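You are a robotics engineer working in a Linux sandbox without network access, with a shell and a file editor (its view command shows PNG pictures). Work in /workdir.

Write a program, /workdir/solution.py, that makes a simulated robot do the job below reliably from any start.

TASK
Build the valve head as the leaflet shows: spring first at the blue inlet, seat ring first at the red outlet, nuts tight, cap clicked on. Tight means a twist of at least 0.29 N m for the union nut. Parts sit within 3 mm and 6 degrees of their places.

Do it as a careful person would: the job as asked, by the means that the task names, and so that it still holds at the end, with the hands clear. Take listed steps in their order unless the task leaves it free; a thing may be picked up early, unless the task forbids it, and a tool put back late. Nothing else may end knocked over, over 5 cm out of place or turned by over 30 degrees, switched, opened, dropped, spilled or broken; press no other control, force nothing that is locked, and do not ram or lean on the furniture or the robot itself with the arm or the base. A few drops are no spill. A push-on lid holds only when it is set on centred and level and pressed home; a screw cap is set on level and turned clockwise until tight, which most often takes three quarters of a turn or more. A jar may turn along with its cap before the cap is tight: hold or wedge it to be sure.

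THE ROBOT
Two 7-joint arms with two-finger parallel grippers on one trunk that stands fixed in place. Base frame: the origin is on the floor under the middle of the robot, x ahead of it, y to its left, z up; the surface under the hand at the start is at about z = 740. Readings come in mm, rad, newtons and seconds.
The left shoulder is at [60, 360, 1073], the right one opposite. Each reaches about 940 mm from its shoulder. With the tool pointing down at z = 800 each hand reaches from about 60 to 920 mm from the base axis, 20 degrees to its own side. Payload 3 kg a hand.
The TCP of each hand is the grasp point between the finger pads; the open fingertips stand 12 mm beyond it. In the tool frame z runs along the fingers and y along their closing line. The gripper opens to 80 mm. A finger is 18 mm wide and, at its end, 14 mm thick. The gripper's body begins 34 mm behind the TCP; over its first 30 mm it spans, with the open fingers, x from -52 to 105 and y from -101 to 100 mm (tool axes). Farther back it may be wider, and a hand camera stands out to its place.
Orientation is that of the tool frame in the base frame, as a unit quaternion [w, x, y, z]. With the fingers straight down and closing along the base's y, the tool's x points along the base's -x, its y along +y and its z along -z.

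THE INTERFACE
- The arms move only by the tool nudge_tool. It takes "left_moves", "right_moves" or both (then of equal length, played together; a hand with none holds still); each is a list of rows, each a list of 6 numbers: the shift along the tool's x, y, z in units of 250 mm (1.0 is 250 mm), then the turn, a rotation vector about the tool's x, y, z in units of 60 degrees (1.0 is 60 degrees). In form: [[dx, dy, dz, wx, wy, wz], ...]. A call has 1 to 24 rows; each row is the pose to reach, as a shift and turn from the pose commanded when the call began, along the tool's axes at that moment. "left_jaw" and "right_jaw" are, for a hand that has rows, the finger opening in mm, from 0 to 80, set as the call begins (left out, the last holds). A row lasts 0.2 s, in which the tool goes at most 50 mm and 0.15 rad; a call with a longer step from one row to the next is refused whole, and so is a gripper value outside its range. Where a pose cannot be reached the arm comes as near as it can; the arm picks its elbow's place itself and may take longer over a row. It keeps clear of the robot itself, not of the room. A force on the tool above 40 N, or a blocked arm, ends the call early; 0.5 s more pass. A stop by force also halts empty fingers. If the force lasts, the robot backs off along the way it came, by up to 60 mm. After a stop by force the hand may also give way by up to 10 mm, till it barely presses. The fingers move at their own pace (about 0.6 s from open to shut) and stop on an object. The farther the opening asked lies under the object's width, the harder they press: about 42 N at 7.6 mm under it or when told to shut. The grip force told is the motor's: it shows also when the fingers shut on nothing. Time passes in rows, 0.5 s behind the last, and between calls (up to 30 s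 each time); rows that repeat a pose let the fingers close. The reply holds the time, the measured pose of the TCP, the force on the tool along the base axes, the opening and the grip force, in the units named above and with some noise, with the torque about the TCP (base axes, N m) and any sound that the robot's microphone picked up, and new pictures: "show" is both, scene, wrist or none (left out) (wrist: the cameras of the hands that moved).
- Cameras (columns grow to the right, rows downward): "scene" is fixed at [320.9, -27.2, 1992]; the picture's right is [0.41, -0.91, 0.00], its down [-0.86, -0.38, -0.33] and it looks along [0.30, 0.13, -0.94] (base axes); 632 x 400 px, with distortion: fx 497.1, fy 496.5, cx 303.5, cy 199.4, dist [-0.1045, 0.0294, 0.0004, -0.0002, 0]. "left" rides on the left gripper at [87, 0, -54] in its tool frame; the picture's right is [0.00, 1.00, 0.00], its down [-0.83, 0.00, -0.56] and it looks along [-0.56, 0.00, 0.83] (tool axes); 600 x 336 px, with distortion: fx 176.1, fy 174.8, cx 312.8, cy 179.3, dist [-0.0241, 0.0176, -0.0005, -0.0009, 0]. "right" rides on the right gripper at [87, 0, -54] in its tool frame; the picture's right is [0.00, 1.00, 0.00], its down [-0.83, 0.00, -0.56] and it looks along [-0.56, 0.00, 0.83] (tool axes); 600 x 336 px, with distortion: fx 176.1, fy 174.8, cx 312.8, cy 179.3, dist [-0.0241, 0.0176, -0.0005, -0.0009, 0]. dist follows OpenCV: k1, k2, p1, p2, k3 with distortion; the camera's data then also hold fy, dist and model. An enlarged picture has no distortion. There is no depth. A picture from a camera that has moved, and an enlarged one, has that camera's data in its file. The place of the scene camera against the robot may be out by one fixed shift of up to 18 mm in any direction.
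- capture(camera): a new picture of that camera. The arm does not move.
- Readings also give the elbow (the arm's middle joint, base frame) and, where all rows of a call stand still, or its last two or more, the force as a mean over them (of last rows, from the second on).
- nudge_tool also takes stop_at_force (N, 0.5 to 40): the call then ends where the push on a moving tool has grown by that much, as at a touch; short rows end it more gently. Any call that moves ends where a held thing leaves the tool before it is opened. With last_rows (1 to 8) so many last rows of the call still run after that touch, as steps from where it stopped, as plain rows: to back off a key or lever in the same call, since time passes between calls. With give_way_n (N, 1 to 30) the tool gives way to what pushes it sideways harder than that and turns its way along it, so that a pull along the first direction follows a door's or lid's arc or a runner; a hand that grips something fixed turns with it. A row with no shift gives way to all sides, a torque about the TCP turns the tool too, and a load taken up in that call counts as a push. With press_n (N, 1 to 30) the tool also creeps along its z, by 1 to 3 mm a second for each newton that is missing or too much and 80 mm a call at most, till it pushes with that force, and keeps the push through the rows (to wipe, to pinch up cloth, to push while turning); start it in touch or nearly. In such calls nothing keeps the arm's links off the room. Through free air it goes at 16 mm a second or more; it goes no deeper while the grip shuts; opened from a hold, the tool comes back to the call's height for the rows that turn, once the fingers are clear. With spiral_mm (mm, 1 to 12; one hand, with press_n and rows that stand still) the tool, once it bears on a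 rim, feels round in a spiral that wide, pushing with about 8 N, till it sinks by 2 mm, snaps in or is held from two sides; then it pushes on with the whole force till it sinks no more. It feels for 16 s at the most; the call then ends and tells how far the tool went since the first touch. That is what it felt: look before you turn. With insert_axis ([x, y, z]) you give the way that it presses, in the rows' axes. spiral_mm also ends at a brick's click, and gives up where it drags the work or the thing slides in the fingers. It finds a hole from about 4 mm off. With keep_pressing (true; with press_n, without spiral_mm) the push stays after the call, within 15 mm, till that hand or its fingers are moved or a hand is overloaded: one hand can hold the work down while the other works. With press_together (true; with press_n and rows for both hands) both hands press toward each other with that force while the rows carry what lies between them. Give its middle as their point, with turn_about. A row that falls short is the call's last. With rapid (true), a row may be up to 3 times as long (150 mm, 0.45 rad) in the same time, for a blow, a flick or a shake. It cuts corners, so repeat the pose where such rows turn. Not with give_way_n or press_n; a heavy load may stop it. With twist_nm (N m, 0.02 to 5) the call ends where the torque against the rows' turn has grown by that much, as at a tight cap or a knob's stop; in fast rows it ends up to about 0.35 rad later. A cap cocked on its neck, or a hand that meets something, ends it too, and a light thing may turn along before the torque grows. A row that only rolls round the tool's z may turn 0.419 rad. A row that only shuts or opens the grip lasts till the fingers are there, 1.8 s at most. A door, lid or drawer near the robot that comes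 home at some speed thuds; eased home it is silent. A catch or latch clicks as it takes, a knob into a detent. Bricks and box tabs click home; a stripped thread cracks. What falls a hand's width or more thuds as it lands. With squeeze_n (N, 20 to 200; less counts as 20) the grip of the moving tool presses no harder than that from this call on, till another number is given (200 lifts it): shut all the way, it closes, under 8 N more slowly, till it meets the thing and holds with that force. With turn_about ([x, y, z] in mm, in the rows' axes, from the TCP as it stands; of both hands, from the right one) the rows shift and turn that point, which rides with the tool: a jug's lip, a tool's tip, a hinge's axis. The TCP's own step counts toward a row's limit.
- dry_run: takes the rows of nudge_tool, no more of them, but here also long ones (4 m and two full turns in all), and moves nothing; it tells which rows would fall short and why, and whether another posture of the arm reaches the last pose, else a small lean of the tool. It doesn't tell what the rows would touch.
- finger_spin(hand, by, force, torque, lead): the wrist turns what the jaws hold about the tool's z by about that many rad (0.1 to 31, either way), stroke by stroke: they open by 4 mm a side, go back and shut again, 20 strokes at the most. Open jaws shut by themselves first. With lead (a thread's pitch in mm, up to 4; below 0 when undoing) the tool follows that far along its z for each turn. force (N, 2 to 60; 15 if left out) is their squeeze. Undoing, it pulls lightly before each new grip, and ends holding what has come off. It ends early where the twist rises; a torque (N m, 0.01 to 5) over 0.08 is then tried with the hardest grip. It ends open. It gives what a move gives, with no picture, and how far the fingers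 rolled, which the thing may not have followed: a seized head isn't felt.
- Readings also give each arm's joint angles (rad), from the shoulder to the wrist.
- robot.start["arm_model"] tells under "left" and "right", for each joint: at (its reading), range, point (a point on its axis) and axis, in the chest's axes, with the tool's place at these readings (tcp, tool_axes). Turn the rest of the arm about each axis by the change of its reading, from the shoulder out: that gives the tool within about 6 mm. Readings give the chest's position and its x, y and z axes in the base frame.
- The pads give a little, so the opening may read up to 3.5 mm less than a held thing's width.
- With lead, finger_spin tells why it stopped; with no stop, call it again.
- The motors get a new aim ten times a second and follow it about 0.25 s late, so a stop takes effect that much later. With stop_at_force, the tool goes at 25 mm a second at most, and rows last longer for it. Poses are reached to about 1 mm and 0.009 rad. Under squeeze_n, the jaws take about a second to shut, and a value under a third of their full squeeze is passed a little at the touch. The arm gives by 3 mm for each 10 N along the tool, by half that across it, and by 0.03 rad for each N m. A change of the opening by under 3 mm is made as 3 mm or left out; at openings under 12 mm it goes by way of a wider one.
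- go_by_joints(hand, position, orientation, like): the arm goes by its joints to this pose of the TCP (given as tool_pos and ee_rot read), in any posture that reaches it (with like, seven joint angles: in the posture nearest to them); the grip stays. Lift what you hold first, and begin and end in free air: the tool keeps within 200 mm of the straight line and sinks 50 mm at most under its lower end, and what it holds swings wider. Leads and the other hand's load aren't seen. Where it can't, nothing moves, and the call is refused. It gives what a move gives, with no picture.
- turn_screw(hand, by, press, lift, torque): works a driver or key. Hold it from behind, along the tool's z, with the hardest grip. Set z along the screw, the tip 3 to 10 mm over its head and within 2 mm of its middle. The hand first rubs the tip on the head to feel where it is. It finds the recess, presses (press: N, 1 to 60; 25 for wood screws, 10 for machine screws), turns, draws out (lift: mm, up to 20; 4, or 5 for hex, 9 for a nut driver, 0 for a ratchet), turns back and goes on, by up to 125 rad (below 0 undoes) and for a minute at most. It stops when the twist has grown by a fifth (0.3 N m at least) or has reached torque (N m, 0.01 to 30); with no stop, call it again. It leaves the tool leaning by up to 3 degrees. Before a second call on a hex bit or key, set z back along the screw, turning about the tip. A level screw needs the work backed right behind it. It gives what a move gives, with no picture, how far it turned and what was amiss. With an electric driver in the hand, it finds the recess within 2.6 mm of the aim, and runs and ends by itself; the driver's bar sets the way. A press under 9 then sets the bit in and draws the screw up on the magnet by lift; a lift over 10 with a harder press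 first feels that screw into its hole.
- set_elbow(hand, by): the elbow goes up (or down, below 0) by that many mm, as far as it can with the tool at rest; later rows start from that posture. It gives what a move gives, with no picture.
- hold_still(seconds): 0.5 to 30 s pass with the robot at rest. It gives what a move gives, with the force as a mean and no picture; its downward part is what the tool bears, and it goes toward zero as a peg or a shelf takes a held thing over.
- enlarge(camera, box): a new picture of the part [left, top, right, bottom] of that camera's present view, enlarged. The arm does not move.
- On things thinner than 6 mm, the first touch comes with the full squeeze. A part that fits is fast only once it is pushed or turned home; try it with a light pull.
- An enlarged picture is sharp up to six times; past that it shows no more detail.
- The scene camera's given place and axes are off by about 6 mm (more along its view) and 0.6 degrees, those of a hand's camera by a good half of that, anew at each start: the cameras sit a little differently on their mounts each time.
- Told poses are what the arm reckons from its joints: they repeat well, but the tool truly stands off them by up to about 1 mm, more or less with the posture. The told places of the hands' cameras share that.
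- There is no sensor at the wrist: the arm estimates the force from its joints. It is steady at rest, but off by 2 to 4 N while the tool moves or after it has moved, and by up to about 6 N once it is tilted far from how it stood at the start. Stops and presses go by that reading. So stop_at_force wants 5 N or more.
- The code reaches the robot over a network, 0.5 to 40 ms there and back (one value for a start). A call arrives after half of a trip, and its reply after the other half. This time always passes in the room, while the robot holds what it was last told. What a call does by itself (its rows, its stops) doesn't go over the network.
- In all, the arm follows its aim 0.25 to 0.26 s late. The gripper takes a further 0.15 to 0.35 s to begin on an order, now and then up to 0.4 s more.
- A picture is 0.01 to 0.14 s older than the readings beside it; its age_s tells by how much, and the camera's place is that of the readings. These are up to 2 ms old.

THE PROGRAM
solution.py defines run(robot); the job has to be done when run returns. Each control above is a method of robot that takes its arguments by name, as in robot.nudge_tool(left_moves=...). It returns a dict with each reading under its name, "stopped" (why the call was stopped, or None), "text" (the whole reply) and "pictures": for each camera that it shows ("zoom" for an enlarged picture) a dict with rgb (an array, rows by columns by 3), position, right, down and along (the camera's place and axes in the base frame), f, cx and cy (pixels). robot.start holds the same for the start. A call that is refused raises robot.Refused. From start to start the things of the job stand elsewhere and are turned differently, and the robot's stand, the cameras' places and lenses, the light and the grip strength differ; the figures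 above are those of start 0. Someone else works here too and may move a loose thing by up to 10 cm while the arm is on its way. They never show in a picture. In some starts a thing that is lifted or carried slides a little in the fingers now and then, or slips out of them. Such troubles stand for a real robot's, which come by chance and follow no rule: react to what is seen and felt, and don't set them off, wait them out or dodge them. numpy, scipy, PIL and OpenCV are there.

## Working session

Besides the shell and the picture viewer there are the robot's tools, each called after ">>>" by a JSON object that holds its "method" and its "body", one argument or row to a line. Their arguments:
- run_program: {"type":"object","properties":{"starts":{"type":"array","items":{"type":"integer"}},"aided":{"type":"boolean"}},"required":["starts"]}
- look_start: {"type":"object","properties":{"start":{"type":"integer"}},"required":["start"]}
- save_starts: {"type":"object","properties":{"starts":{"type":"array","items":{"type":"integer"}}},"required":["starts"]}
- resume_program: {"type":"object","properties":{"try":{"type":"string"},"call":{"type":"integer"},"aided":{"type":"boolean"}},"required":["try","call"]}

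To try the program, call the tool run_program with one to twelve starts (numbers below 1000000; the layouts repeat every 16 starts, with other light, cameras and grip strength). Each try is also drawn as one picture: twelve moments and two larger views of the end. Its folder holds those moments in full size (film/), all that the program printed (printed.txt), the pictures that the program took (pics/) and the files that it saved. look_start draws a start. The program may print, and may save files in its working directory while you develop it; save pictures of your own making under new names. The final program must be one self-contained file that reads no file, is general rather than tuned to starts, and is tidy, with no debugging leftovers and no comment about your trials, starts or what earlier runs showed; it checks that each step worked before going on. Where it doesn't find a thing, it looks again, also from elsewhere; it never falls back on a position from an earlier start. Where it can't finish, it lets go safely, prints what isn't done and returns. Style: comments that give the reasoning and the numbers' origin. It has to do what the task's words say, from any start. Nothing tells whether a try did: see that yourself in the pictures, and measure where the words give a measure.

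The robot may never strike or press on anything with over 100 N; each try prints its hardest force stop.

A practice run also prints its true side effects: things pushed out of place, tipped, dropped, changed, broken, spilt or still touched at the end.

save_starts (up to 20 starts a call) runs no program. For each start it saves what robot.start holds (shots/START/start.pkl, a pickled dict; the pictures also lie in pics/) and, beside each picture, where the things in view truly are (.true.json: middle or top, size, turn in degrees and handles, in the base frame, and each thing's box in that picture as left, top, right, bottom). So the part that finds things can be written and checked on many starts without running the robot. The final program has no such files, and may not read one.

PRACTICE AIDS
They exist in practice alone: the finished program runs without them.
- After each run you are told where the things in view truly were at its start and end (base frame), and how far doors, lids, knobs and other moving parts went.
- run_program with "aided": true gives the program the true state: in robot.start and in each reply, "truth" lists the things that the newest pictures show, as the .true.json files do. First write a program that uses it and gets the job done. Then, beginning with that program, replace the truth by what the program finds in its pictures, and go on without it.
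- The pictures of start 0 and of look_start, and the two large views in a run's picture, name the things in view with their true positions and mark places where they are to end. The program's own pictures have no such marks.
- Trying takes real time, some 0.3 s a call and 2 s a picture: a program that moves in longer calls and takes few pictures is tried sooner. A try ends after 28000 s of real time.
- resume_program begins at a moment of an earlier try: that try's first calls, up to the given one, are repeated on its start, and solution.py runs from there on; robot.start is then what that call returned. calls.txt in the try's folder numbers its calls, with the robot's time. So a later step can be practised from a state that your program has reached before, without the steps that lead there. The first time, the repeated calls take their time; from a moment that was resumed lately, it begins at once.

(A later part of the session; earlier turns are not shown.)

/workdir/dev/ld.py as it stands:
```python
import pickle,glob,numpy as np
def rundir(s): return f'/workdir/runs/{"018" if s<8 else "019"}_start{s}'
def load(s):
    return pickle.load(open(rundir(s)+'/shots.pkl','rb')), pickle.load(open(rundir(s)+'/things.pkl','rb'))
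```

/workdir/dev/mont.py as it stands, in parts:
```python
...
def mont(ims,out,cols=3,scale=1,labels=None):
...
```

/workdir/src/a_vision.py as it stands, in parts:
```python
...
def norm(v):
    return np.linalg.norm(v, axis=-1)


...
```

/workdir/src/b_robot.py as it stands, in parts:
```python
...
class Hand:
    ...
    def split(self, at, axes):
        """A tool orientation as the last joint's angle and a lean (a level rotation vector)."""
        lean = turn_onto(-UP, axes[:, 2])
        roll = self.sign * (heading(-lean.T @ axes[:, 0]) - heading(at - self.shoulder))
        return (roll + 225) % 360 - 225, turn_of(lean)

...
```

View /workdir/start0/pics/000_scene.png

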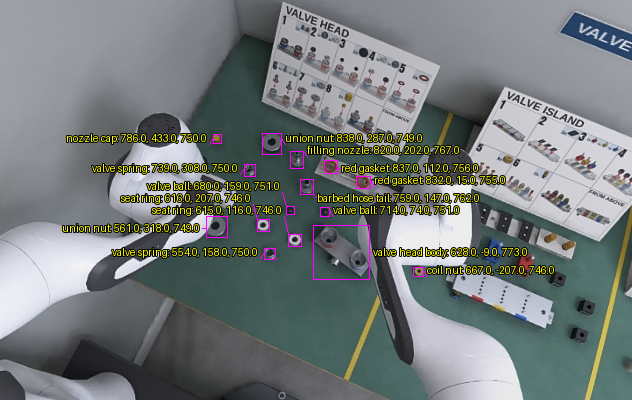

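```bash
cd /workdir; ls runs | tail -40; ls runs/018_start0 runs/018_start0/pics | head -60; cat runs/018_start0/printed.txt | head -30; cat dev/mont.py; cat dev/t1.py dev/t2.py; python -c "
import sys; sys.path.insert(0,'dev')
from ld import *
S,T=load(0)
for t in T: print(t)
print(S[0]['pic'].keys(), S[0]['pic']['rgb'].shape, S[-1]['pic']['rgb'].shape)
"
```

```text
002_start0
003_start5
004_start0
005_start0
006_start2
007_start2
008_start2
009_start2
010_start2
011_start2
012_start2
013_start2
014_start2
015_start2
016_start2
017_start2
018_start0
018_start1
018_start2
018_start3
018_start4
018_start5
018_start6
018_start7
019_start10
019_start11
019_start12
019_start13
019_start14
019_start15
019_start8
019_start9
runs/018_start0:
calls.txt
film
film.png
pics
printed.txt
shots.pkl
solution.py
things.pkl

runs/018_start0/pics:
000_left.json
000_left.png
000_right.json
000_right.png
000_scene.json
000_scene.png
003_zoom.json
003_zoom.png
006_zoom.json
006_zoom.png
008_zoom.json
008_zoom.png
010_zoom.json
010_zoom.png
012_zoom.json
012_zoom.png
015_zoom.json
015_zoom.png
017_zoom.json
017_zoom.png
019_zoom.json
019_zoom.png
021_zoom.json
021_zoom.png
025_zoom.json
025_zoom.png
029_zoom.json
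029_zoom.png
032_zoom.json
032_zoom.png
035_zoom.json
035_zoom.png
038_zoom.json
038_zoom.png
041_zoom.json
041_zoom.png
044_zoom.json
044_zoom.png
048_zoom.json
048_zoom.png
051_zoom.json
051_zoom.png
053_zoom.json
053_zoom.png
057_zoom.json
057_zoom.png
060_zoom.json
060_zoom.png
064_zoom.json
elbow [271.9, 258.9, 1300.1]
import sys,pickle,numpy as np
from PIL import Image, ImageDraw
def mont(ims,out,cols=3,scale=1,labels=None):
    w=max(i.shape[1] for i in ims); h=max(i.shape[0] for i in ims)
    rows=(len(ims)+cols-1)//cols
    W=Image.new('RGB',(w*cols,h*rows))
    d=ImageDraw.Draw(W)
    for k,im in enumerate(ims):
        W.paste(Image.fromarray(im),((k%cols)*w,(k//cols)*h))
        if labels: d.text(((k%cols)*w+3,(k//cols)*h+3),str(labels[k]),fill=(255,255,0))
    if scale!=1: W=W.resize((int(W.width*scale),int(W.height*scale)),Image.LANCZOS)
    W.save(out)
if __name__=='__main__':
    S=pickle.load(open(sys.argv[1]+'/shots.pkl','rb'))
    idx=eval(sys.argv[2]); cols=int(sys.argv[3]) if len(sys.argv)>3 else 3
    sc=float(sys.argv[4]) if len(sys.argv)>4 else 1
    mont([S[i]['pic']['rgb'] for i in idx],'/workdir/pics/m.png',cols,sc,[f"{i} {S[i]['tag']}" for i in idx])
from vt import *
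s=int(sys.argv[1]); S,T,C=closeups(s); ims=[];lab=[]
for t,sh in C:
    t0=time.time(); v=mkview(sh[0]); shp=NAMES[t['name']]
    th=search(Thing(shp,t['centre']),[v],9); t1=time.time()
    ray=unit(th.at-v.eye)
    th=refine(th,[v],shifts(3*ray)+(turns(8*EX,8*EY) if shp is GASKET else []))
    print(shp.name,(th.at-t['centre']).round(1),round(th.score,2),round(th.tilt),t['tilt'],round(t1-t0,2),round(time.time()-t1,2))
    ims.append(draw(v,[th],half=shp.radius+12+shp.height/8)); lab.append(f'{shp.name} {th.score:.2f}')
mont(ims,'/workdir/pics/m.png',5,1,lab)
from vt import *
import collections
st=collections.defaultdict(list); fits={}; dz=collections.defaultdict(list)
def chroma(c): c=np.log(np.asarray(c,float)+4); return np.stack([c[...,0]-c[...,1],c[...,2]-c[...,1],c[...,1]],-1)
for s in range(16):
    S,T,C=closeups(s)
    mat=np.median(chroma(S[4]['pic']['rgb']).reshape(-1,3),0)
    ms=np.array([np.median(chroma(x['pic']['rgb']).reshape(-1,3),0) for x in S[:9]])
    print(s,mat.round(2),ms.std(0).round(3))
    offs=[]
    for t,sh in C:
        v=mkview(sh[0]); shp=NAMES[t['name']]
        th=search(Thing(shp,t['centre']),[v],11); ray=unit(th.at-v.eye)
        th=refine(th,[v],shifts(3*ray)+(turns(8*EX,8*EY) if shp is GASKET else []))
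        offs.append((shp.name,(th.at-t['centre'])[2],th.score))
        p,n=shp.surface(th.own(v.eye)); p=th.placed(p); n=n@th.axes.T
        k=v.unhidden(p,[th])&((unit(v.eye-p)*n).sum(1)>0.3)
        if shp.colour=='metal': k&=n[:,2]>0.8
        m=np.median(chroma(v.rgb).reshape(-1,3),0)
        st[shp.name].append(chroma(v.sample(v.rgb,p[k][None])[0])-np.r_[mat[:2],m[2]])
    md=np.median([o[1] for o in offs])
    for n,z,sc in offs: dz[n].append((z-md,sc))
for k,v in st.items():
    v=np.vstack(v); print(k,len(v),np.percentile(v,[2,10,50,90,98],axis=0).T.round(2).tolist())
for k,v in dz.items(): v=np.array(v); print(k,'dz',np.median(v[:,0]).round(2),v[:,0].std().round(2),'score',np.percentile(v[:,1],[0,10,50]).round(2))
{'name': 'valve head body', 'centre': [628.0, -9.0, 773.0], 'size': [148.0, 68.0, 66.0], 'yaw': 76.0, 'tilt': 0, 'foot_top_z': [740.0, 806.0]}
{'name': 'valve spring', 'centre': [554.0, 158.0, 750.0], 'size': [30.0, 30.0, 21.0], 'yaw': 79.0, 'tilt': 0, 'foot_top_z': [740.0, 761.0]}
{'name': 'valve ball', 'centre': [714.0, 74.0, 751.0], 'size': [22.0, 22.0, 22.0], 'yaw': -16.0, 'tilt': 0, 'foot_top_z': [740.0, 762.0]}
{'name': 'seat ring', 'centre': [615.0, 116.0, 746.0], 'size': [30.0, 30.0, 12.0], 'yaw': -62.0, 'tilt': 0, 'foot_top_z': [740.0, 752.0]}
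{'name': 'red gasket', 'centre': [837.0, 112.0, 756.0], 'size': [36.0, 36.0, 4.0], 'yaw': -90.0, 'tilt': 0, 'foot_top_z': [754.0, 758.0]}
{'name': 'seat ring', 'centre': [616.0, 207.0, 746.0], 'size': [30.0, 30.0, 12.0], 'yaw': 94.0, 'tilt': 0, 'foot_top_z': [740.0, 752.0]}
{'name': 'valve ball', 'centre': [680.0, 159.0, 751.0], 'size': [22.0, 22.0, 22.0], 'yaw': 5.0, 'tilt': 0, 'foot_top_z': [740.0, 762.0]}
{'name': 'valve spring', 'centre': [739.0, 308.0, 750.0], 'size': [30.0, 30.0, 21.0], 'yaw': -90.0, 'tilt': 0, 'foot_top_z': [740.0, 761.0]}
{'name': 'red gasket', 'centre': [832.0, 15.0, 755.0], 'size': [36.0, 36.0, 4.0], 'yaw': -99.0, 'tilt': 3, 'foot_top_z': [752.0, 759.0]}
{'name': 'barbed hose tail', 'centre': [759.0, 147.0, 762.0], 'size': [36.0, 36.0, 45.0], 'yaw': -56.0, 'tilt': 0, 'foot_top_z': [740.0, 785.0]}
{'name': 'filling nozzle', 'centre': [820.0, 202.0, 767.0], 'size': [36.0, 36.0, 54.0], 'yaw': 100.0, 'tilt': 0, 'foot_top_z': [740.0, 794.0]}
{'name': 'union nut', 'centre': [561.0, 318.0, 749.0], 'size': [54.0, 54.0, 18.0], 'yaw': 1.0, 'tilt': 0, 'foot_top_z': [740.0, 758.0]}
{'name': 'union nut', 'centre': [838.0, 287.0, 749.0], 'size': [54.0, 54.0, 18.0], 'yaw': 31.0, 'tilt': 0, 'foot_top_z': [740.0, 758.0]}
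{'name': 'nozzle cap', 'centre': [786.0, 433.0, 750.0], 'size': [19.0, 19.0, 20.0], 'yaw': -148.0, 'tilt': 0, 'foot_top_z': [740.0, 760.0]}
{'name': 'coil nut', 'centre': [667.0, -207.0, 746.0], 'size': [24.0, 24.0, 13.0], 'yaw': -90.0, 'tilt': 0, 'foot_top_z': [740.0, 753.0]}
{'name': 'coil nut', 'centre': [742.0, -207.0, 746.0], 'size': [24.0, 24.0, 13.0], 'yaw': -90.0, 'tilt': 0, 'foot_top_z': [740.0, 753.0]}
{'name': 'valve head leaflet', 'centre': [1035.0, 158.0, 873.0], 'size': [420.0, 193.0, 265.0], 'yaw': -92.0, 'tilt': 0, 'foot_top_z': [740.0, 1005.0]}
dict_keys(['position', 'right', 'down', 'along', 'f', 'cx', 'cy', 'age_s', 'rgb']) (332, 600, 3) (332, 600, 3)
```

```bash
cd /workdir; python dev/mont.py runs/018_start0 "list(range(9))" 3 1; cp pics/m.png pics/m1.png; python - <<'E'
import sys; sys.path.insert(0,'dev')
from ld import *; from mont import mont
ims=[load(s)[0][-1]['pic']['rgb'] for s in range(0,12)]
mont(ims,'pics/m2.png',3,1)
E
```

```text
(no output)
```

View /workdir/pics/m1.png

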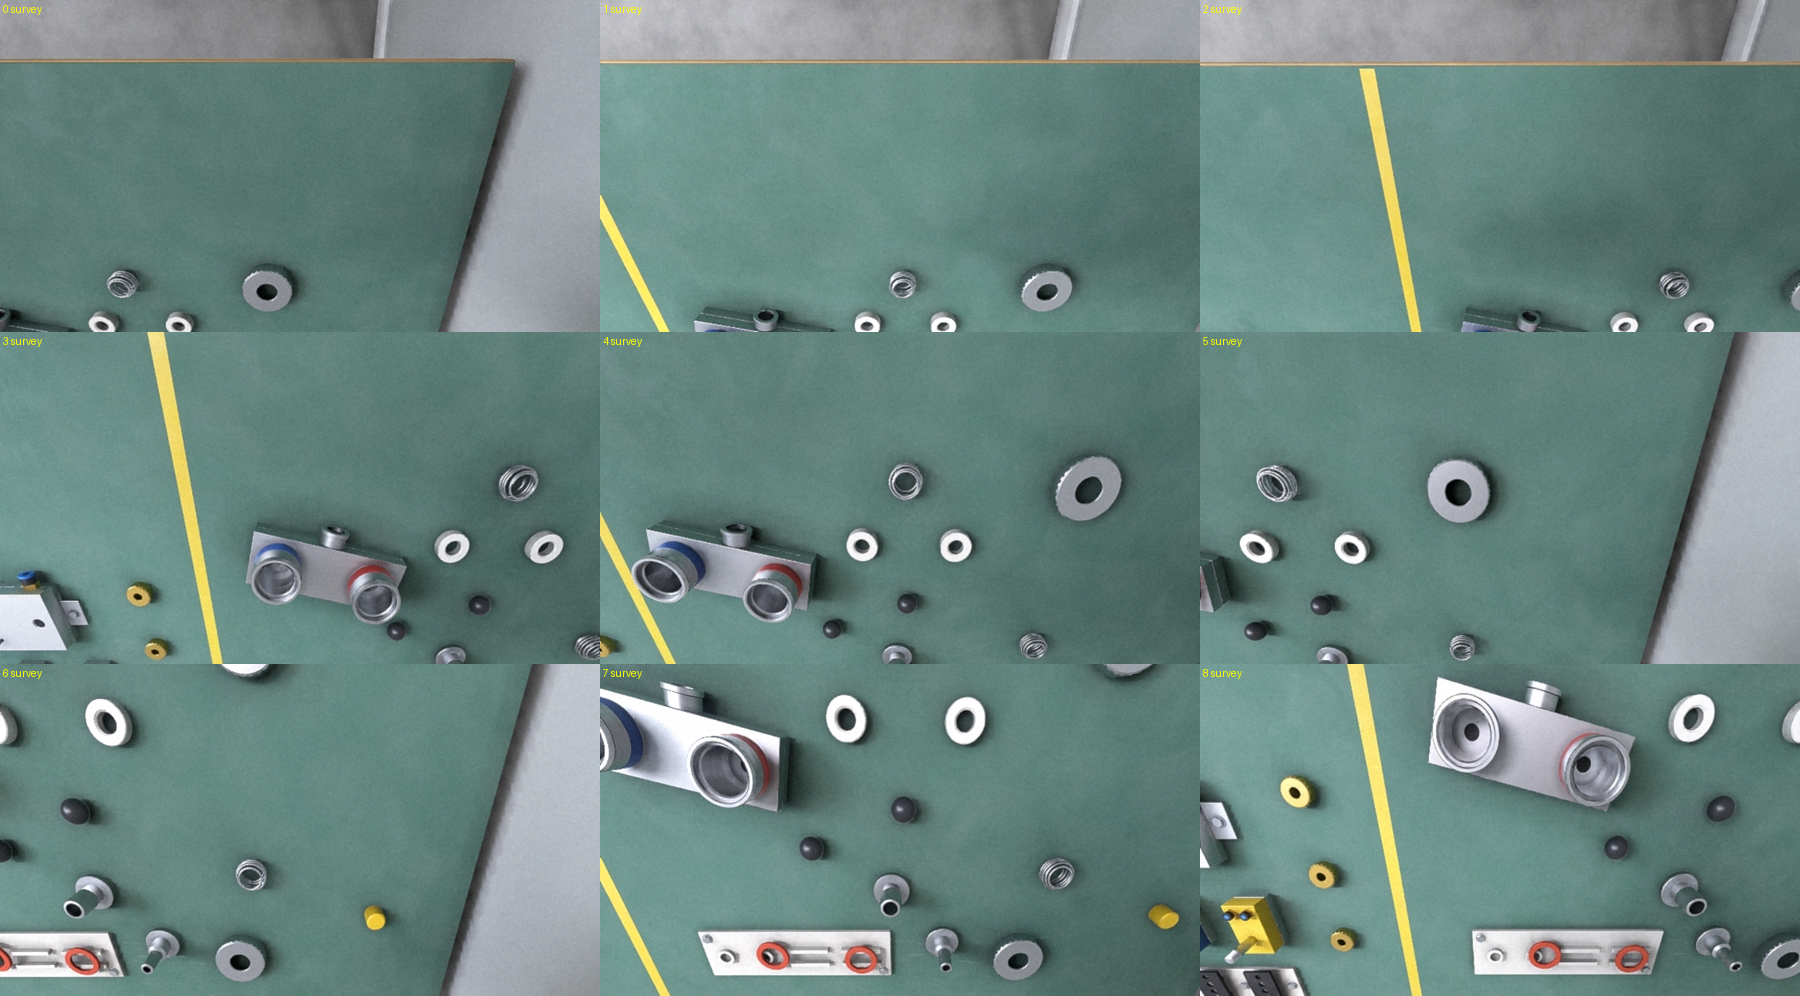

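View /workdir/pics/m2.png

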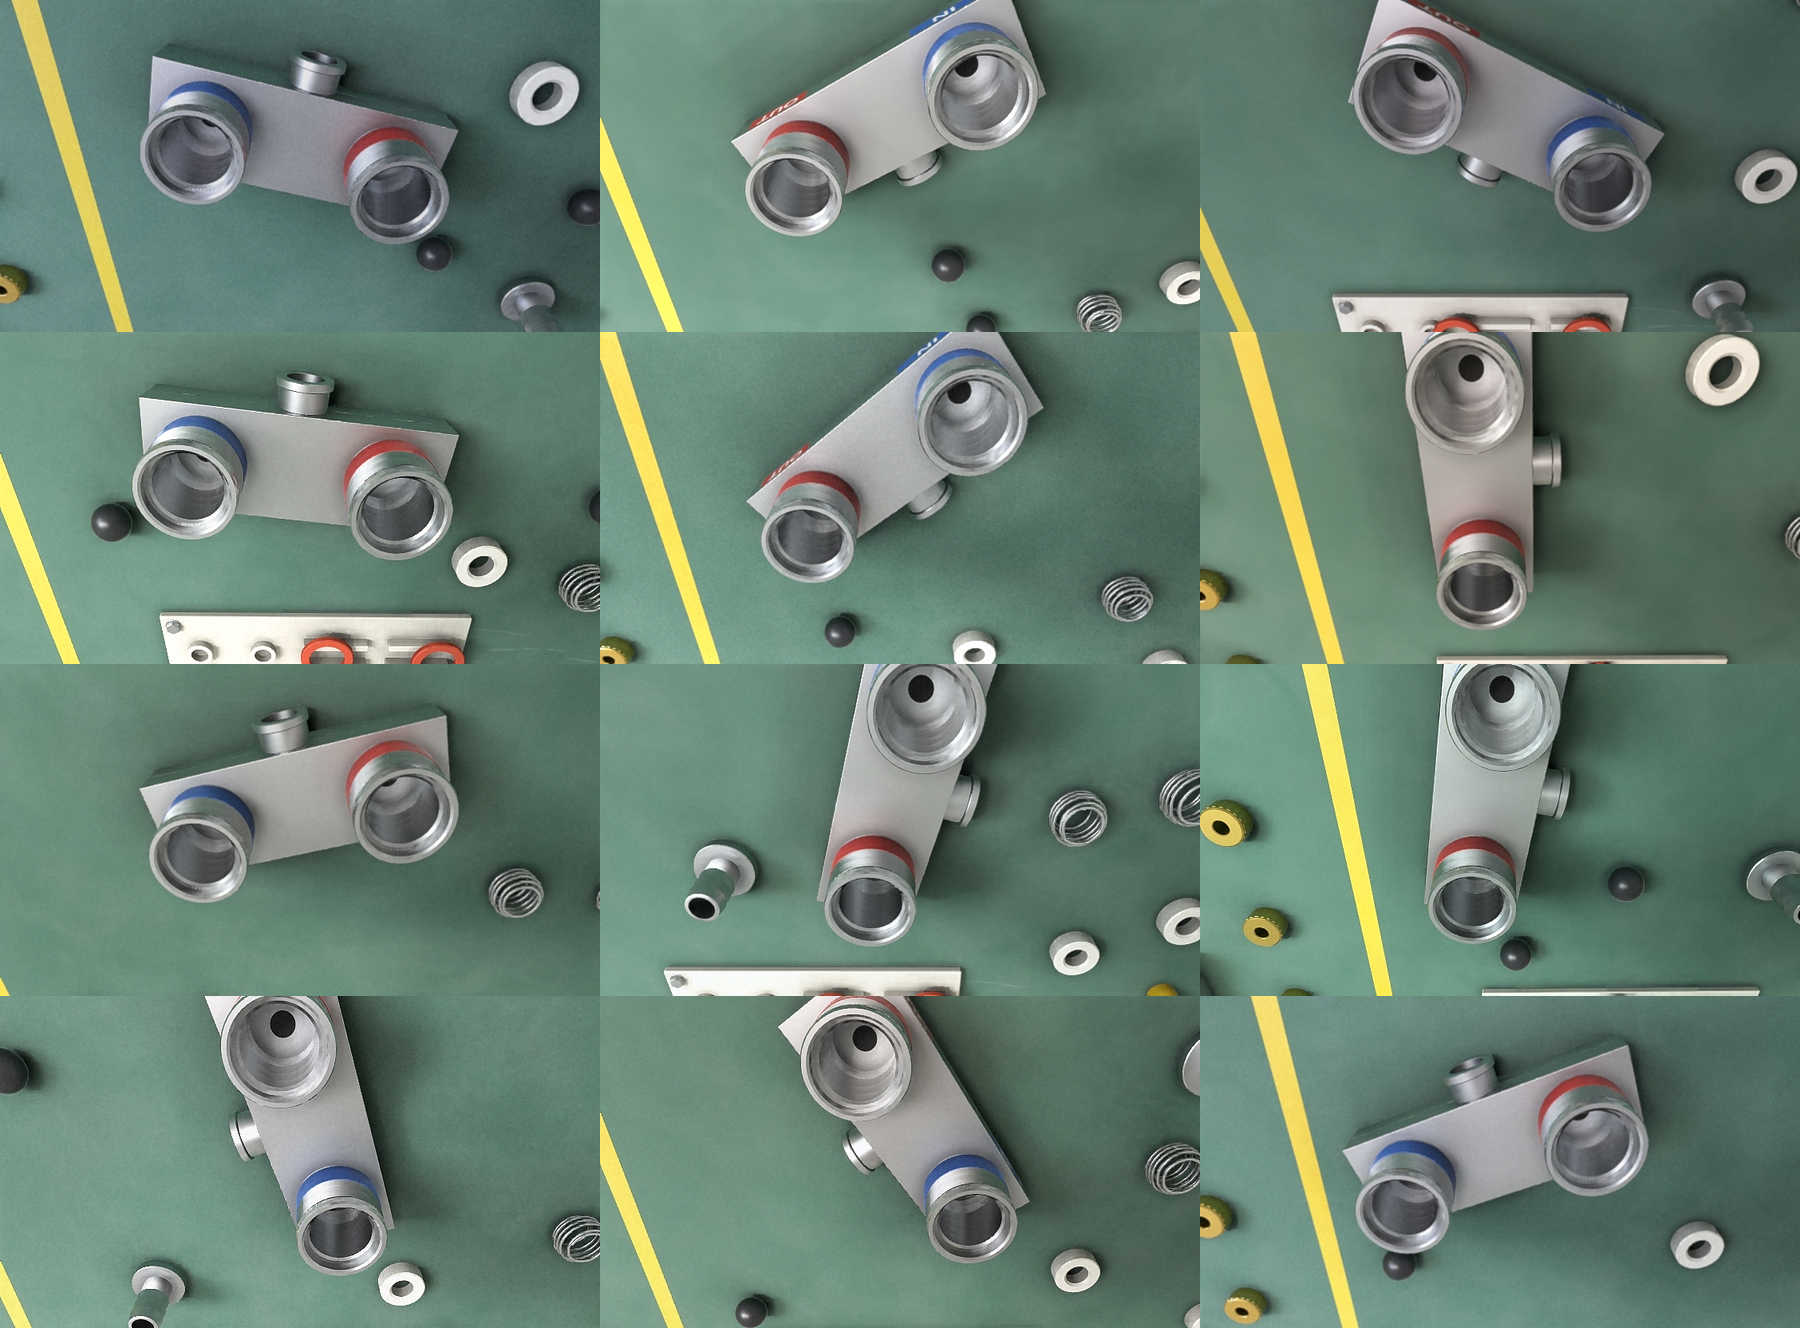

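```bash
cd /workdir; for r in 013 014 015 016 017; do echo == $r; wc -l runs/${r}_start2/printed.txt; done; sed -n '/^def run/,$p' runs/016_start2/solution.py; cut -c1-230 runs/016_start2/printed.txt | tail -60
```

```text
== 013
31 runs/013_start2/printed.txt
== 014
99 runs/014_start2/printed.txt
== 015
54 runs/015_start2/printed.txt
== 016
51 runs/016_start2/printed.txt
== 017
29 runs/017_start2/printed.txt
def run(robot):
    b=Bot(robot); b.call('hold_still',seconds=0.5); h='left'; a=Arm(b,h)
    def T():
        return b.call('capture',camera='left')['truth']
    def report(tag):
        print('##',tag,[(t['name'].split()[-1],*map(int,t['centre']),t['tilt'],t['yaw']) for t in T() if t['name'] in('nozzle cap','filling nozzle') or 'body' in t['name']])
    a.go([a.cp[0],a.cp[1],930])
    N=np.array([547,18,804.]); R=ori(-26)
    P=np.array([740,437,740.]); Rg=ori(0)
    a.travel(P+[0,0,65],Rg,z=920,jaw=44)
    P=fit(V(b.zoom_at(h,P+[0,0,9],30,'cap'),CAL),P,CIR['cap'],2)
    G=P+[0,0,12+6]
    a.go(G+[0,0,8],Rg); a.go(G,Rg,stop_at_force=8); a.settle(G,Rg,0.6,0.4)
    a.go(jaw=0,hold=7,squeeze_n=20,free=False)
    off=Rg.T@(P-a.p); off[1]=0
    a.go([a.cp[0],a.cp[1],930])
    v=V(b.zoom_at(h,a.p+Rg@off+[0,0,9],30,'held'),CAL)
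    a.travel(N+[20,-7,120],R,z=930)
    N=fit(V(b.zoom_at(h,N+[0,0,40],40,'nozzle'),CAL),N,CIR['nozzle'][::2],3); print(N)
    Q=N+[0,0,54]-R@off
    a.go(Q+[0,0,4],R); a.settle(Q+[0,0,4],R)
    b.zoom_at(h,N+[0,0,55],30,'above')
    a.go(Q+[0,0,-25],R,step=1.5,stop_at_force=5,free=False)
    print('cap bottom',(a.p+a.R@off)[2]); report('touch')
    b.zoom_at(h,N+[0,0,50],30,'touch')
    for k in range(10):
        r=a.go(a.cp+[0,0,-1.0],hold=2,free=False); report('push')
        if a.rd('ft_force')[2]>30: break
    b.zoom_at(h,N+[0,0,50],30,'pushed')
    a.go(a.cp+[0,0,k+3],hold=2,free=False); report('pull')
    a.go(jaw=40,hold=4,free=False); a.go([a.cp[0],a.cp[1],930]); report('end')
    a.go(N+[30,-10,90],ori(-26,25))
    b.zoom_at(h,N+[0,0,40],40,'after')
    b.save()
mv t=815.7 e [-0.5  0.4  0.6] a [-0.1 -0.2 -0. ] z 930.6 gap 40.0 0.0 F [-3.3, 1.2, -0.8] T [-0.05, -0.41, 0.0] []
mv t=818.6 e [ 0.3  0.1 -0.5] a [-0.2  0.  -0.2] z 919.5 gap 44.2 0.1 F [0.7, -0.7, 0.5] T [0.44, 0.13, 0.04] []
mv t=819.7 e [ 0.2 -0.2  0. ] a [-0.1 -0.1 -0.2] z 805.0 gap 44.2 0.0 F [-0.3, -0.3, 0.1] T [0.22, 0.01, 0.01] []
shot 0 cap real 0.5 {'f': 765.4, 'cx': 298.1, 'cy': 110.2} (332, 600, 3)
mv t=820.6 e [-0.5  0.4 -0.8] a [-0.1 -0.   0.3] z 765.2 gap 44.2 0.1 F [0.5, -0.6, -0.1] T [0.36, -0.08, 0.08] []
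mv t=821.4 e [ 0.5 -0.2 -0.4] a [-0.1 -0.1  0.3] z 757.6 gap 44.2 0.2 F [0.7, 0.2, 0.4] T [0.18, 0.1, 0.19] []
mv t=824.7 e [ 0.2 -0.1 -0.3] a [-0.1 -0.1  0.2] z 757.6 gap 18.2 18.2 F [0.8, 0.1, 0.6] T [0.19, 0.11, 0.19] []
mv t=826.2 e [ 0.1  0.1 -0.3] a [-0.1  0.   0.2] z 929.7 gap 18.2 18.0 F [-0.1, -0.3, -1.2] T [0.28, -0.01, 0.03] []
shot 1 held real 0.5 {'f': 546.3, 'cx': 299.3, 'cy': -34.9} (332, 600, 3)
mv t=829.1 e [-1.1  0.   0.5] a [ 0.1 -0.1 -0.2] z 930.5 gap 18.2 18.2 F [-0.3, -1.0, -1.5] T [0.34, -0.14, 0.13] []
mv t=829.9 e [-0.7 -0.1 -0.7] a [-0.1 -0.2 -0.2] z 923.3 gap 18.2 18.1 F [0.0, -0.6, -0.7] T [0.27, -0.02, 0.05] []
shot 2 nozzle real 0.4 {'f': 605.1, 'cx': 308.8, 'cy': 247.7} (332, 600, 3)
[547.7   16.95 804.  ]
mv t=830.8 e [-0.7 -0.3  0.4] a [-0.1 -0.2 -0.2] z 880.0 gap 18.2 18.3 F [-0.1, -0.3, 0.3] T [0.17, -0.02, 0.13] []
mv t=831.5 e [-0.6  0.  -0.1] a [-0.  -0.1 -0.2] z 879.5 gap 18.2 18.3 F [0.0, 0.3, -0.3] T [0.09, -0.02, 0.14] []
mv t=832.2 e [-0.5 -0.1  0. ] a [0.1 0.1 0.1] z 879.6 gap 18.2 18.2 F [0.2, -0.1, -0.7] T [0.17, 0.02, 0.1] []
mv t=832.9 e [-0.5  0.   0.1] a [0.1 0.1 0.2] z 879.7 gap 18.2 18.5 F [-0.1, -0.2, -0.8] T [0.16, 0.01, 0.08] []
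mv t=833.6 e [ 0.3 -0.2 -0.1] a [0.1 0.1 0.1] z 879.5 gap 18.2 18.8 F [0.0, -0.3, -0.9] T [0.15, 0.05, 0.08] []
shot 3 above real 0.5 {'f': 600.2, 'cx': 299.7, 'cy': 3.0} (332, 600, 3)
mv t=835.5 e [ 0.  -0.5 23.9] a [0.1 0.1 0.1] z 874.5 gap 18.2 18.6 F [-0.3, -0.8, -0.4] T [0.29, 0.05, 0.04] ["stopped in row 6 (left hand): the force on the tool changed by as much as was asked; the commanded pose now lies on th
cap bottom 856.9010287738945
## touch [('body', 577, 53, 773, 0, -121.0), ('nozzle', 547, 18, 831, 0, -52.0), ('cap', 548, 17, 867, 1, -95.0)]
shot 4 touch real 0.4 {'f': 600.8, 'cx': 297.6, 'cy': 2.2} (332, 600, 3)
mv t=836.6 e [0.  0.1 0.8] a [0. 0. 0.] z 874.3 gap 18.2 18.2 F [-0.7, -0.2, 1.8] T [0.27, 0.05, 0.05] []
## push [('body', 577, 53, 773, 0, -121.0), ('nozzle', 547, 18, 831, 0, -52.0), ('cap', 547, 17, 866, 1, -95.0)]
mv t=837.7 e [-0.2  0.5  0.3] a [0. 0. 0.] z 872.8 gap 18.2 18.3 F [-0.1, -0.5, -0.5] T [0.24, 0.03, 0.05] []
## push [('body', 577, 53, 773, 0, -121.0), ('nozzle', 547, 18, 831, 0, -52.0), ('cap', 547, 17, 865, 1, -95.0)]
mv t=838.8 e [-0.3  0.6  0.3] a [0. 0. 0.] z 871.8 gap 18.2 18.8 F [-0.1, -0.5, -0.5] T [0.24, 0.0, 0.03] []
## push [('body', 577, 53, 773, 0, -121.0), ('nozzle', 547, 18, 831, 0, -52.0), ('cap', 547, 17, 864, 1, -95.0)]
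mv t=840.0 e [-0.3  0.7  0.3] a [0. 0. 0.] z 870.8 gap 18.2 17.6 F [-0.4, -0.7, -0.3] T [0.25, -0.01, 0.05] []
## push [('body', 577, 53, 773, 0, -121.0), ('nozzle', 547, 18, 831, 0, -52.0), ('cap', 547, 17, 863, 1, -95.0)]
mv t=841.1 e [-0.3  0.4  0.1] a [0. 0. 0.] z 869.6 gap 18.2 18.6 F [-0.9, -1.0, -0.2] T [0.29, -0.05, 0.09] []
## push [('body', 577, 53, 773, 0, -121.0), ('nozzle', 547, 18, 831, 0, -52.0), ('cap', 547, 17, 862, 1, -95.0)]
mv t=842.2 e [-0.4  0.5  0. ] a [0. 0. 0.] z 868.5 gap 18.2 18.5 F [-0.7, -1.0, 0.0] T [0.28, -0.04, 0.1] []
## push [('body', 577, 53, 773, 0, -121.0), ('nozzle', 547, 18, 831, 0, -52.0), ('cap', 547, 17, 861, 1, -95.0)]
mv t=843.3 e [-0.6  0.7  0.1] a [0. 0. 0.] z 867.6 gap 18.2 18.4 F [-0.9, -0.9, 0.2] T [0.2, -0.08, 0.14] []
## push [('body', 577, 53, 773, 0, -121.0), ('nozzle', 547, 18, 831, 0, -52.0), ('cap', 547, 17, 860, 1, -95.0)]
mv t=844.4 e [-0.5  0.7  0. ] a [0. 0. 0.] z 866.5 gap 18.2 18.3 F [-1.1, -0.9, 0.1] T [0.23, -0.11, 0.17] []
## push [('body', 577, 53, 773, 0, -121.0), ('nozzle', 547, 18, 831, 0, -52.0), ('cap', 547, 17, 859, 1, -95.0)]
mv t=845.5 e [-0.4  0.6  0.2] a [0. 0. 0.] z 865.7 gap 18.2 18.2 F [-0.8, -0.7, 0.3] T [0.23, -0.07, 0.14] []
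## push [('body', 577, 53, 773, 0, -121.0), ('nozzle', 547, 18, 831, 0, -52.0), ('cap', 547, 17, 858, 1, -95.0)]
mv t=846.7 e [-0.8  0.6 -0.3] a [0. 0. 0.] z 864.2 gap 18.2 18.1 F [-0.7, -0.6, 0.7] T [0.26, -0.05, 0.17] []
## push [('body', 577, 53, 773, 0, -121.0), ('nozzle', 547, 18, 831, 0, -52.0), ('cap', 547, 17, 857, 1, -95.0)]
shot 5 pushed real 0.4 {'f': 556.4, 'cx': 298.3, 'cy': -33.7} (332, 600, 3)
mv t=847.8 e [-0.6  0.6  0.1] a [ 0.  -0.   0.1] z 876.6 gap 18.2 18.3 F [-1.0, -0.4, -0.1] T [0.22, -0.11, -0.11] []
## pull [('body', 577, 53, 773, 0, -121.0), ('nozzle', 547, 18, 831, 0, -52.0), ('cap', 547, 17, 869, 1, -95.0)]
mv t=849.7 e [-0.6  0.5  0.1] a [0. 0. 0.] z 876.6 gap 40.3 0.1 F [-1.0, -0.3, -0.1] T [0.22, -0.09, -0.12] []
mv t=850.8 e [-0.3  1.4  0.4] a [-0.1  0.   0.1] z 930.4 gap 40.3 0.0 F [-0.5, -0.6, -2.0] T [0.24, -0.27, -0.02] []
## end [('body', 577, 53, 773, 0, -121.0), ('nozzle', 547, 18, 831, 0, -52.0), ('cap', 547, 18, 854, 0, -95.0)]
mv t=852.1 e [-0.5  0.5  0.4] a [-0.3 -0.1  0. ] z 894.4 gap 40.3 0.1 F [-2.6, -0.4, 1.0] T [0.24, -0.1, 0.02] []
shot 6 after real 0.4 {'f': 379.9, 'cx': 316.7, 'cy': 237.1} (332, 600, 3)
```

```bash
cd /workdir; python - <<'E'
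import sys; sys.path.insert(0,'dev')
from ld import *
for s in range(16):
    S,T=load(s)
    b=[t for t in T if 'body' in t['name']][0]
    u=np.array([np.cos(np.radians(b['yaw'])),np.sin(np.radians(b['yaw']))]); c=np.array(b['centre'][:2])
    dl=max(np.linalg.norm(c+k*46*u-[60,360]) for k in(1,-1)); dr=max(np.linalg.norm(c+k*46*u-[60,-360]) for k in(1,-1))
    far=[(t['name'].split()[-1],int(np.linalg.norm(np.array(t['centre'][:2])-[60,360])),t['tilt']) for t in T if 'leaflet' not in t['name'] and 'coil' not in t['name'] and 'valve'!=t['name'] and (np.linalg.norm(np.array(t['centre'][:2])-[60,360])>790 or t['tilt']>4) and t['centre'][1]>-200 and any(k in t['name'] for k in('spring','ball','ring','gasket','tail','nozzle','union'))]
    print(s,c,b['yaw'],int(dl),int(dr),far)
E
```

```text
0 [628.  -9.] 76.0 693 701 [('gasket', 815, 0), ('gasket', 845, 3)]
1 [496.  26.] -62.0 591 594 [('gasket', 766, 13)]
2 [574.  56.] -116.0 602 703 [('gasket', 755, 5)]
3 [638.  78.] 84.0 660 757 []
4 [487.   2.] -52.0 602 563 [('ball', 655, 63), ('gasket', 777, 12), ('tail', 799, 0)]
5 [555. -24.] 3.0 661 638 [('gasket', 731, 26)]
6 [446.  81.] 104.0 512 613 [('nozzle', 803, 0)]
7 [568. 156.] -15.0 593 747 [('ball', 820, 0)]
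8 [642. -50.] -10.0 753 696 [('gasket', 815, 0), ('ball', 809, 0), ('gasket', 830, 17), ('cap', 794, 0)]
9 [527. 168.] -162.0 540 744 [('nozzle', 792, 0)]
10 [584.  37.] -146.0 635 703 [('ball', 942, 0), ('ball', 796, 0), ('gasket', 792, 0)]
11 [506. -32.] 110.0 634 568 [('ball', 865, 0)]
12 [622. -62.] -87.0 733 656 []
13 [659.  44.] -93.0 697 751 [('ball', 820, 0), ('gasket', 810, 0), ('gasket', 835, 0), ('nozzle', 796, 0)]
14 [660. 135.] -75.0 668 798 [('gasket', 801, 0), ('gasket', 824, 6), ('tail', 816, 0), ('nozzle', 867, 0), ('cap', 790, 0)]
15 [564.  96.] -151.0 595 724 [('ball', 806, 0), ('ball', 842, 0), ('gasket', 792, 12), ('nozzle', 826, 0)]
```

```bash
cd /workdir; sed -n '/^def run/,$p' runs/015_start2/solution.py; cut -c1-330 runs/015_start2/printed.txt | tail -54 | sed 's/the commanded pose now.*//'
```

```text
def run(robot):
    b=Bot(robot); b.call('hold_still',seconds=0.5); h='left'; a=Arm(b,h)
    def T():
        return b.call('capture',camera='left')['truth']
    def report(tag):
        print('##',tag,[(t['name'].split()[-1],*map(int,t['centre']),t['tilt'],t['yaw']) for t in T() if t['name'] in('nozzle cap','filling nozzle') or 'body' in t['name']])
    a.go(jaw=70,hold=4); a.go([a.cp[0],a.cp[1],920])
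    N=np.array([547,18,804.]); R=ori(-26)
    P=np.array([725,355,740.]); Rg=ori(0)
    a.travel(P+[0,0,65],Rg,z=920,jaw=44)
    P=fit(V(b.zoom_at(h,P+[0,0,9],30,'cap'),CAL),P,CIR['cap'],2)
    G=P+[0,0,12+6]
    a.go(G+[0,0,8],Rg); a.go(G,Rg,stop_at_force=8); a.settle(G,Rg,0.6,0.4)
    a.go(jaw=0,hold=7,squeeze_n=20,free=False)
    off=Rg.T@(P-a.p); off[1]=0
    a.go([a.cp[0],a.cp[1],930])
    v=V(b.zoom_at(h,a.p+Rg@off+[0,0,9],30,'held'),CAL)
    a.travel(N+[20,-7,120],R,z=930)
    N=fit(V(b.zoom_at(h,N+[0,0,40],40,'nozzle'),CAL),N,CIR['nozzle'][::2],3); print(N)
    Q=N+[0,0,54]-R@off
    a.go(Q+[0,0,4],R); a.settle(Q+[0,0,4],R)
    b.zoom_at(h,N+[0,0,55],30,'above')
    a.go(Q+[0,0,-25],R,step=1.5,stop_at_force=5,free=False)
    print('cap bottom',(a.p+a.R@off)[2]); report('touch')
    b.zoom_at(h,N+[0,0,50],30,'touch')
    for k in range(10):
        r=a.go(a.cp+[0,0,-1.0],hold=2,free=False); report('push')
        if a.rd('ft_force')[2]>30: break
    b.zoom_at(h,N+[0,0,50],30,'pushed')
    a.go(a.cp+[0,0,k+3],hold=2,free=False); report('pull')
    a.go(jaw=40,hold=4,free=False); a.go([a.cp[0],a.cp[1],930]); report('end')
    a.go(N+[30,-10,90],ori(-26,25))
    b.zoom_at(h,N+[0,0,40],40,'after')
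    b.save()
mv t=773.8 e [-0.2  0.6 -0.3] a [0.2 0.2 0. ] z 823.7 gap 70.4 0.1 F [0.1, 1.0, 0.8] T [0.12, -0.01, -0.05] ['stops so far: 1, the hardest at 40 N', 'stopped in row 1 (left hand): the force on the tool passed its limit at 40 N (the readings are from after the stop); the commanded pose is now the measured one']
mv t=775.7 e [-0.1  0.9 -1.5] a [-0.  -0.1 -0.1] z 918.5 gap 61.4 0.0 F [0.5, 0.5, -0.3] T [0.13, 0.1, -0.09] ['stops so far: 1, the hardest at 40 N']
mv t=778.2 e [-0.2  0.3 -1.1] a [-0.2 -0.   0.1] z 918.9 gap 44.5 0.0 F [0.4, -1.1, 0.4] T [0.2, 0.0, 0.0] ['stops so far: 1, the hardest at 40 N']
mv t=779.5 e [-0.1  0.3 -1.3] a [ 0.  -0.1  0.1] z 803.7 gap 44.5 0.1 F [0.4, 1.5, -0.3] T [0.05, 0.01, 0.07] ['stops so far: 1, the hardest at 40 N']
shot 0 cap real 0.3 {'f': 759.7, 'cx': 301.4, 'cy': 105.0} (332, 600, 3)
mv t=780.3 e [ 0.5  0.1 -1.1] a [ 0.  -0.1  0.1] z 764.9 gap 44.5 0.1 F [-0.1, 0.5, -0.5] T [0.08, 0.15, -0.08] ['stops so far: 1, the hardest at 40 N']
mv t=781.1 e [ 0.5  0.1 -1. ] a [ 0.  -0.1  0.1] z 757.0 gap 44.5 0.0 F [-0.7, -0.6, -0.3] T [0.23, 0.05, -0.06] ['stops so far: 1, the hardest at 40 N']
mv t=781.9 e [ 0.4  0.1 -0.9] a [ 0.  -0.1  0.1] z 757.1 gap 44.5 0.0 F [-0.8, -0.6, -0.3] T [0.21, 0.03, -0.06] ['stops so far: 1, the hardest at 40 N']
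mv t=782.6 e [0.5 0.1 0.3] a [ 0.  -0.1  0.1] z 758.3 gap 44.5 0.1 F [-0.8, -0.5, -0.9] T [0.21, 0.06, -0.09] ['stops so far: 1, the hardest at 40 N']
mv t=786.3 e [0.3 0.  0.1] a [ 0.  -0.1  0.1] z 758.2 gap 0.0 28.1 F [-0.9, -0.6, -0.8] T [0.21, 0.06, -0.12] ['stops so far: 1, the hardest at 40 N']
mv t=787.8 e [-0.2  0.7 -0.8] a [ 0.  -0.1  0.1] z 929.2 gap 0.0 28.8 F [1.4, 0.9, -0.2] T [0.04, 0.1, 0.0] ['stops so far: 1, the hardest at 40 N']
shot 1 held real 0.3 {'f': 548.6, 'cx': 299.6, 'cy': -32.9} (332, 600, 3)
mv t=790.3 e [-1.4  0.7  0.5] a [ 0.   0.1 -0.2] z 930.5 gap 0.0 29.0 F [0.8, 1.4, 0.1] T [0.09, 0.17, 0.05] ['stops so far: 1, the hardest at 40 N']
mv t=791.0 e [-0.3  0.7  1. ] a [-0.1  0.1 -0.2] z 925.0 gap 0.0 28.4 F [0.5, 0.7, 0.5] T [0.02, 0.01, 0.17] ['stops so far: 1, the hardest at 40 N']
shot 2 nozzle real 0.3 {'f': 612.4, 'cx': 311.6, 'cy': 250.7} (332, 600, 3)
[546.95  17.05 804.  ]
mv t=792.0 e [-0.3  0.5  0.7] a [-0.1  0.1 -0.2] z 880.9 gap 0.0 28.6 F [1.1, 0.7, 0.2] T [0.14, 0.12, -0.12] ['stops so far: 1, the hardest at 40 N']
mv t=792.7 e [-0.5  0.6  0.8] a [-0.1  0.1 -0.2] z 881.0 gap 0.0 28.3 F [1.3, 0.8, 0.2] T [0.13, 0.14, -0.13] ['stops so far: 1, the hardest at 40 N']
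mv t=793.4 e [-0.5  0.4 -0.3] a [-0.1  0.1 -0.2] z 879.9 gap 0.0 29.0 F [1.2, 0.6, 0.4] T [0.14, 0.14, -0.13] ['stops so far: 1, the hardest at 40 N']
mv t=794.1 e [-0.4  0.4 -0.2] a [-0.1  0.1 -0.2] z 880.0 gap 0.0 28.3 F [1.3, 0.7, 0.3] T [0.13, 0.14, -0.13] ['stops so far: 1, the hardest at 40 N']
mv t=794.8 e [ 0.3 -0.1  0. ] a [-0.1  0.1  0.3] z 880.2 gap 0.0 28.8 F [1.4, 0.6, 0.0] T [0.03, 0.15, -0.1] ['stops so far: 1, the hardest at 40 N']
shot 3 above real 0.3 {'f': 603.7, 'cx': 299.9, 'cy': 5.0} (332, 600, 3)
mv t=797.3 e [ 0.3 -0.1 18.8] a [-0.1  0.1  0.3] z 870.0 gap 0.0 28.5 F [0.6, -0.1, 0.6] T [0.12, 0.06, 0.11] ['stops so far: 1, the hardest at 40 N', "stopped in row 10 (left hand): the force on the tool changed by as much as was asked; 
cap bottom 851.8007505668004
## touch [('body', 577, 53, 773, 0, -121.0), ('nozzle', 546, 18, 831, 0, -52.0), ('cap', 740, 437, 750, 0, -68.0)]
shot 4 touch real 0.3 {'f': 579.1, 'cx': 299.9, 'cy': -10.6} (332, 600, 3)
mv t=798.4 e [0. 0. 1.] a [0. 0. 0.] z 870.0 gap 0.0 28.5 F [0.1, 0.3, 3.0] T [0.12, 0.06, 0.11] ['stops so far: 1, the hardest at 40 N']
## push [('body', 577, 53, 773, 0, -121.0), ('nozzle', 546, 18, 831, 0, -52.0), ('cap', 740, 437, 750, 0, -68.0)]
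mv t=799.5 e [0.1 0.  2. ] a [-0.  -0.1  0. ] z 870.0 gap 0.0 28.7 F [-0.7, 0.8, 5.2] T [0.14, 0.06, 0.11] ['stops so far: 1, the hardest at 40 N']
## push [('body', 577, 53, 773, 0, -121.0), ('nozzle', 546, 18, 831, 0, -52.0), ('cap', 740, 437, 750, 0, -68.0)]
mv t=800.6 e [0.1 0.  3. ] a [-0.  -0.1  0. ] z 870.0 gap 0.0 28.6 F [-1.4, 1.4, 7.4] T [0.16, 0.07, 0.11] ['stops so far: 1, the hardest at 40 N']
## push [('body', 577, 53, 773, 0, -121.0), ('nozzle', 546, 18, 831, 0, -52.0), ('cap', 740, 437, 750, 0, -68.0)]
mv t=801.8 e [0.1 0.  4. ] a [-0.  -0.1  0. ] z 870.0 gap 0.0 28.7 F [-2.1, 2.0, 9.5] T [0.14, 0.09, 0.1] ['stops so far: 1, the hardest at 40 N']
## push [('body', 577, 53, 773, 0, -121.0), ('nozzle', 546, 18, 831, 0, -52.0), ('cap', 740, 437, 750, 0, -68.0)]
mv t=802.9 e [0.1 0.  5. ] a [ 0.1 -0.1  0. ] z 870.0 gap 0.0 28.1 F [-2.8, 2.5, 11.6] T [0.16, 0.1, 0.1] ['stops so far: 1, the hardest at 40 N']
## push [('body', 577, 53, 773, 0, -121.0), ('nozzle', 546, 18, 831, 0, -52.0), ('cap', 740, 437, 750, 0, -68.0)]
mv t=804.0 e [0.1 0.  6. ] a [ 0.1 -0.1  0. ] z 870.0 gap 0.0 28.8 F [-3.5, 2.9, 13.6] T [0.18, 0.11, 0.09] ['stops so far: 1, the hardest at 40 N']
## push [('body', 577, 53, 773, 0, -121.0), ('nozzle', 546, 18, 831, 0, -52.0), ('cap', 740, 437, 750, 0, -68.0)]
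mv t=805.1 e [ 0.2 -0.1  7. ] a [ 0.1 -0.1  0. ] z 870.0 gap 0.0 28.8 F [-4.2, 3.5, 15.8] T [0.19, 0.11, 0.1] ['stops so far: 1, the hardest at 40 N']
## push [('body', 577, 53, 773, 0, -121.0), ('nozzle', 547, 18, 831, 0, -52.0), ('cap', 740, 437, 750, 0, -68.0)]
mv t=806.3 e [ 0.2 -0.1  8. ] a [ 0.1 -0.1  0. ] z 870.0 gap 0.0 28.4 F [-4.6, 4.0, 17.9] T [0.2, 0.16, 0.09] ['stops so far: 1, the hardest at 40 N']
## push [('body', 577, 53, 773, 0, -121.0), ('nozzle', 547, 18, 831, 0, -52.0), ('cap', 740, 437, 750, 0, -68.0)]
mv t=807.4 e [ 0.3 -0.2  8.9] a [ 0.1 -0.1  0. ] z 869.9 gap 0.0 28.9 F [-5.4, 4.5, 20.2] T [0.21, 0.16, 0.11] ['stops so far: 1, the hardest at 40 N']
## push [('body', 577, 53, 773, 0, -121.0), ('nozzle', 547, 18, 831, 0, -52.0), ('cap', 740, 437, 750, 0, -68.0)]
mv t=808.5 e [ 0.2 -0.2 10. ] a [ 0.1 -0.2  0. ] z 870.0 gap 0.0 28.6 F [-3.7, 3.9, 21.4] T [0.22, 0.17, 0.13] ['stops so far: 1, the hardest at 40 N']
## push [('body', 577, 53, 773, 0, -121.0), ('nozzle', 547, 18, 831, 0, -52.0), ('cap', 740, 437, 750, 0, -68.0)]
shot 5 pushed real 0.4 {'f': 578.4, 'cx': 299.7, 'cy': -9.1} (332, 600, 3)
mv t=809.7 e [-0.9  0.5  0. ] a [0. 0. 0.] z 872.0 gap 0.0 28.9 F [1.4, -0.2, -0.1] T [0.14, 0.12, 0.02] ['stops so far: 1, the hardest at 40 N']
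## pull [('body', 577, 53, 773, 0, -121.0), ('nozzle', 547, 18, 831, 0, -52.0), ('cap', 740, 437, 750, 0, -68.0)]
mv t=811.6 e [-0.9  0.5  0. ] a [0. 0. 0.] z 872.0 gap 40.0 0.1 F [1.3, -0.2, -0.2] T [0.13, 0.12, 0.0] ['stops so far: 1, the hardest at 40 N']
mv t=812.5 e [-0.8 -0.5  0.2] a [-0.  -0.1  0. ] z 930.2 gap 40.0 0.0 F [0.4, 0.6, -0.7] T [0.08, 0.1, -0.03] ['stops so far: 1, the hardest at 40 N']
## end [('body', 577, 53, 773, 0, -121.0), ('nozzle', 547, 18, 831, 0, -52.0), ('cap', 740, 437, 750, 0, -68.0)]
mv t=813.8 e [-0.2 -0.6  0. ] a [ 0.3 -0.1 -0.2] z 894.0 gap 40.0 0.1 F [-1.7, 1.0, -0.6] T [-0.01, -0.2, 0.05] ['stops so far: 1, the hardest at 40 N']
shot 6 after real 0.3 {'f': 377.6, 'cx': 316.2, 'cy': 237.4} (332, 600, 3)
```

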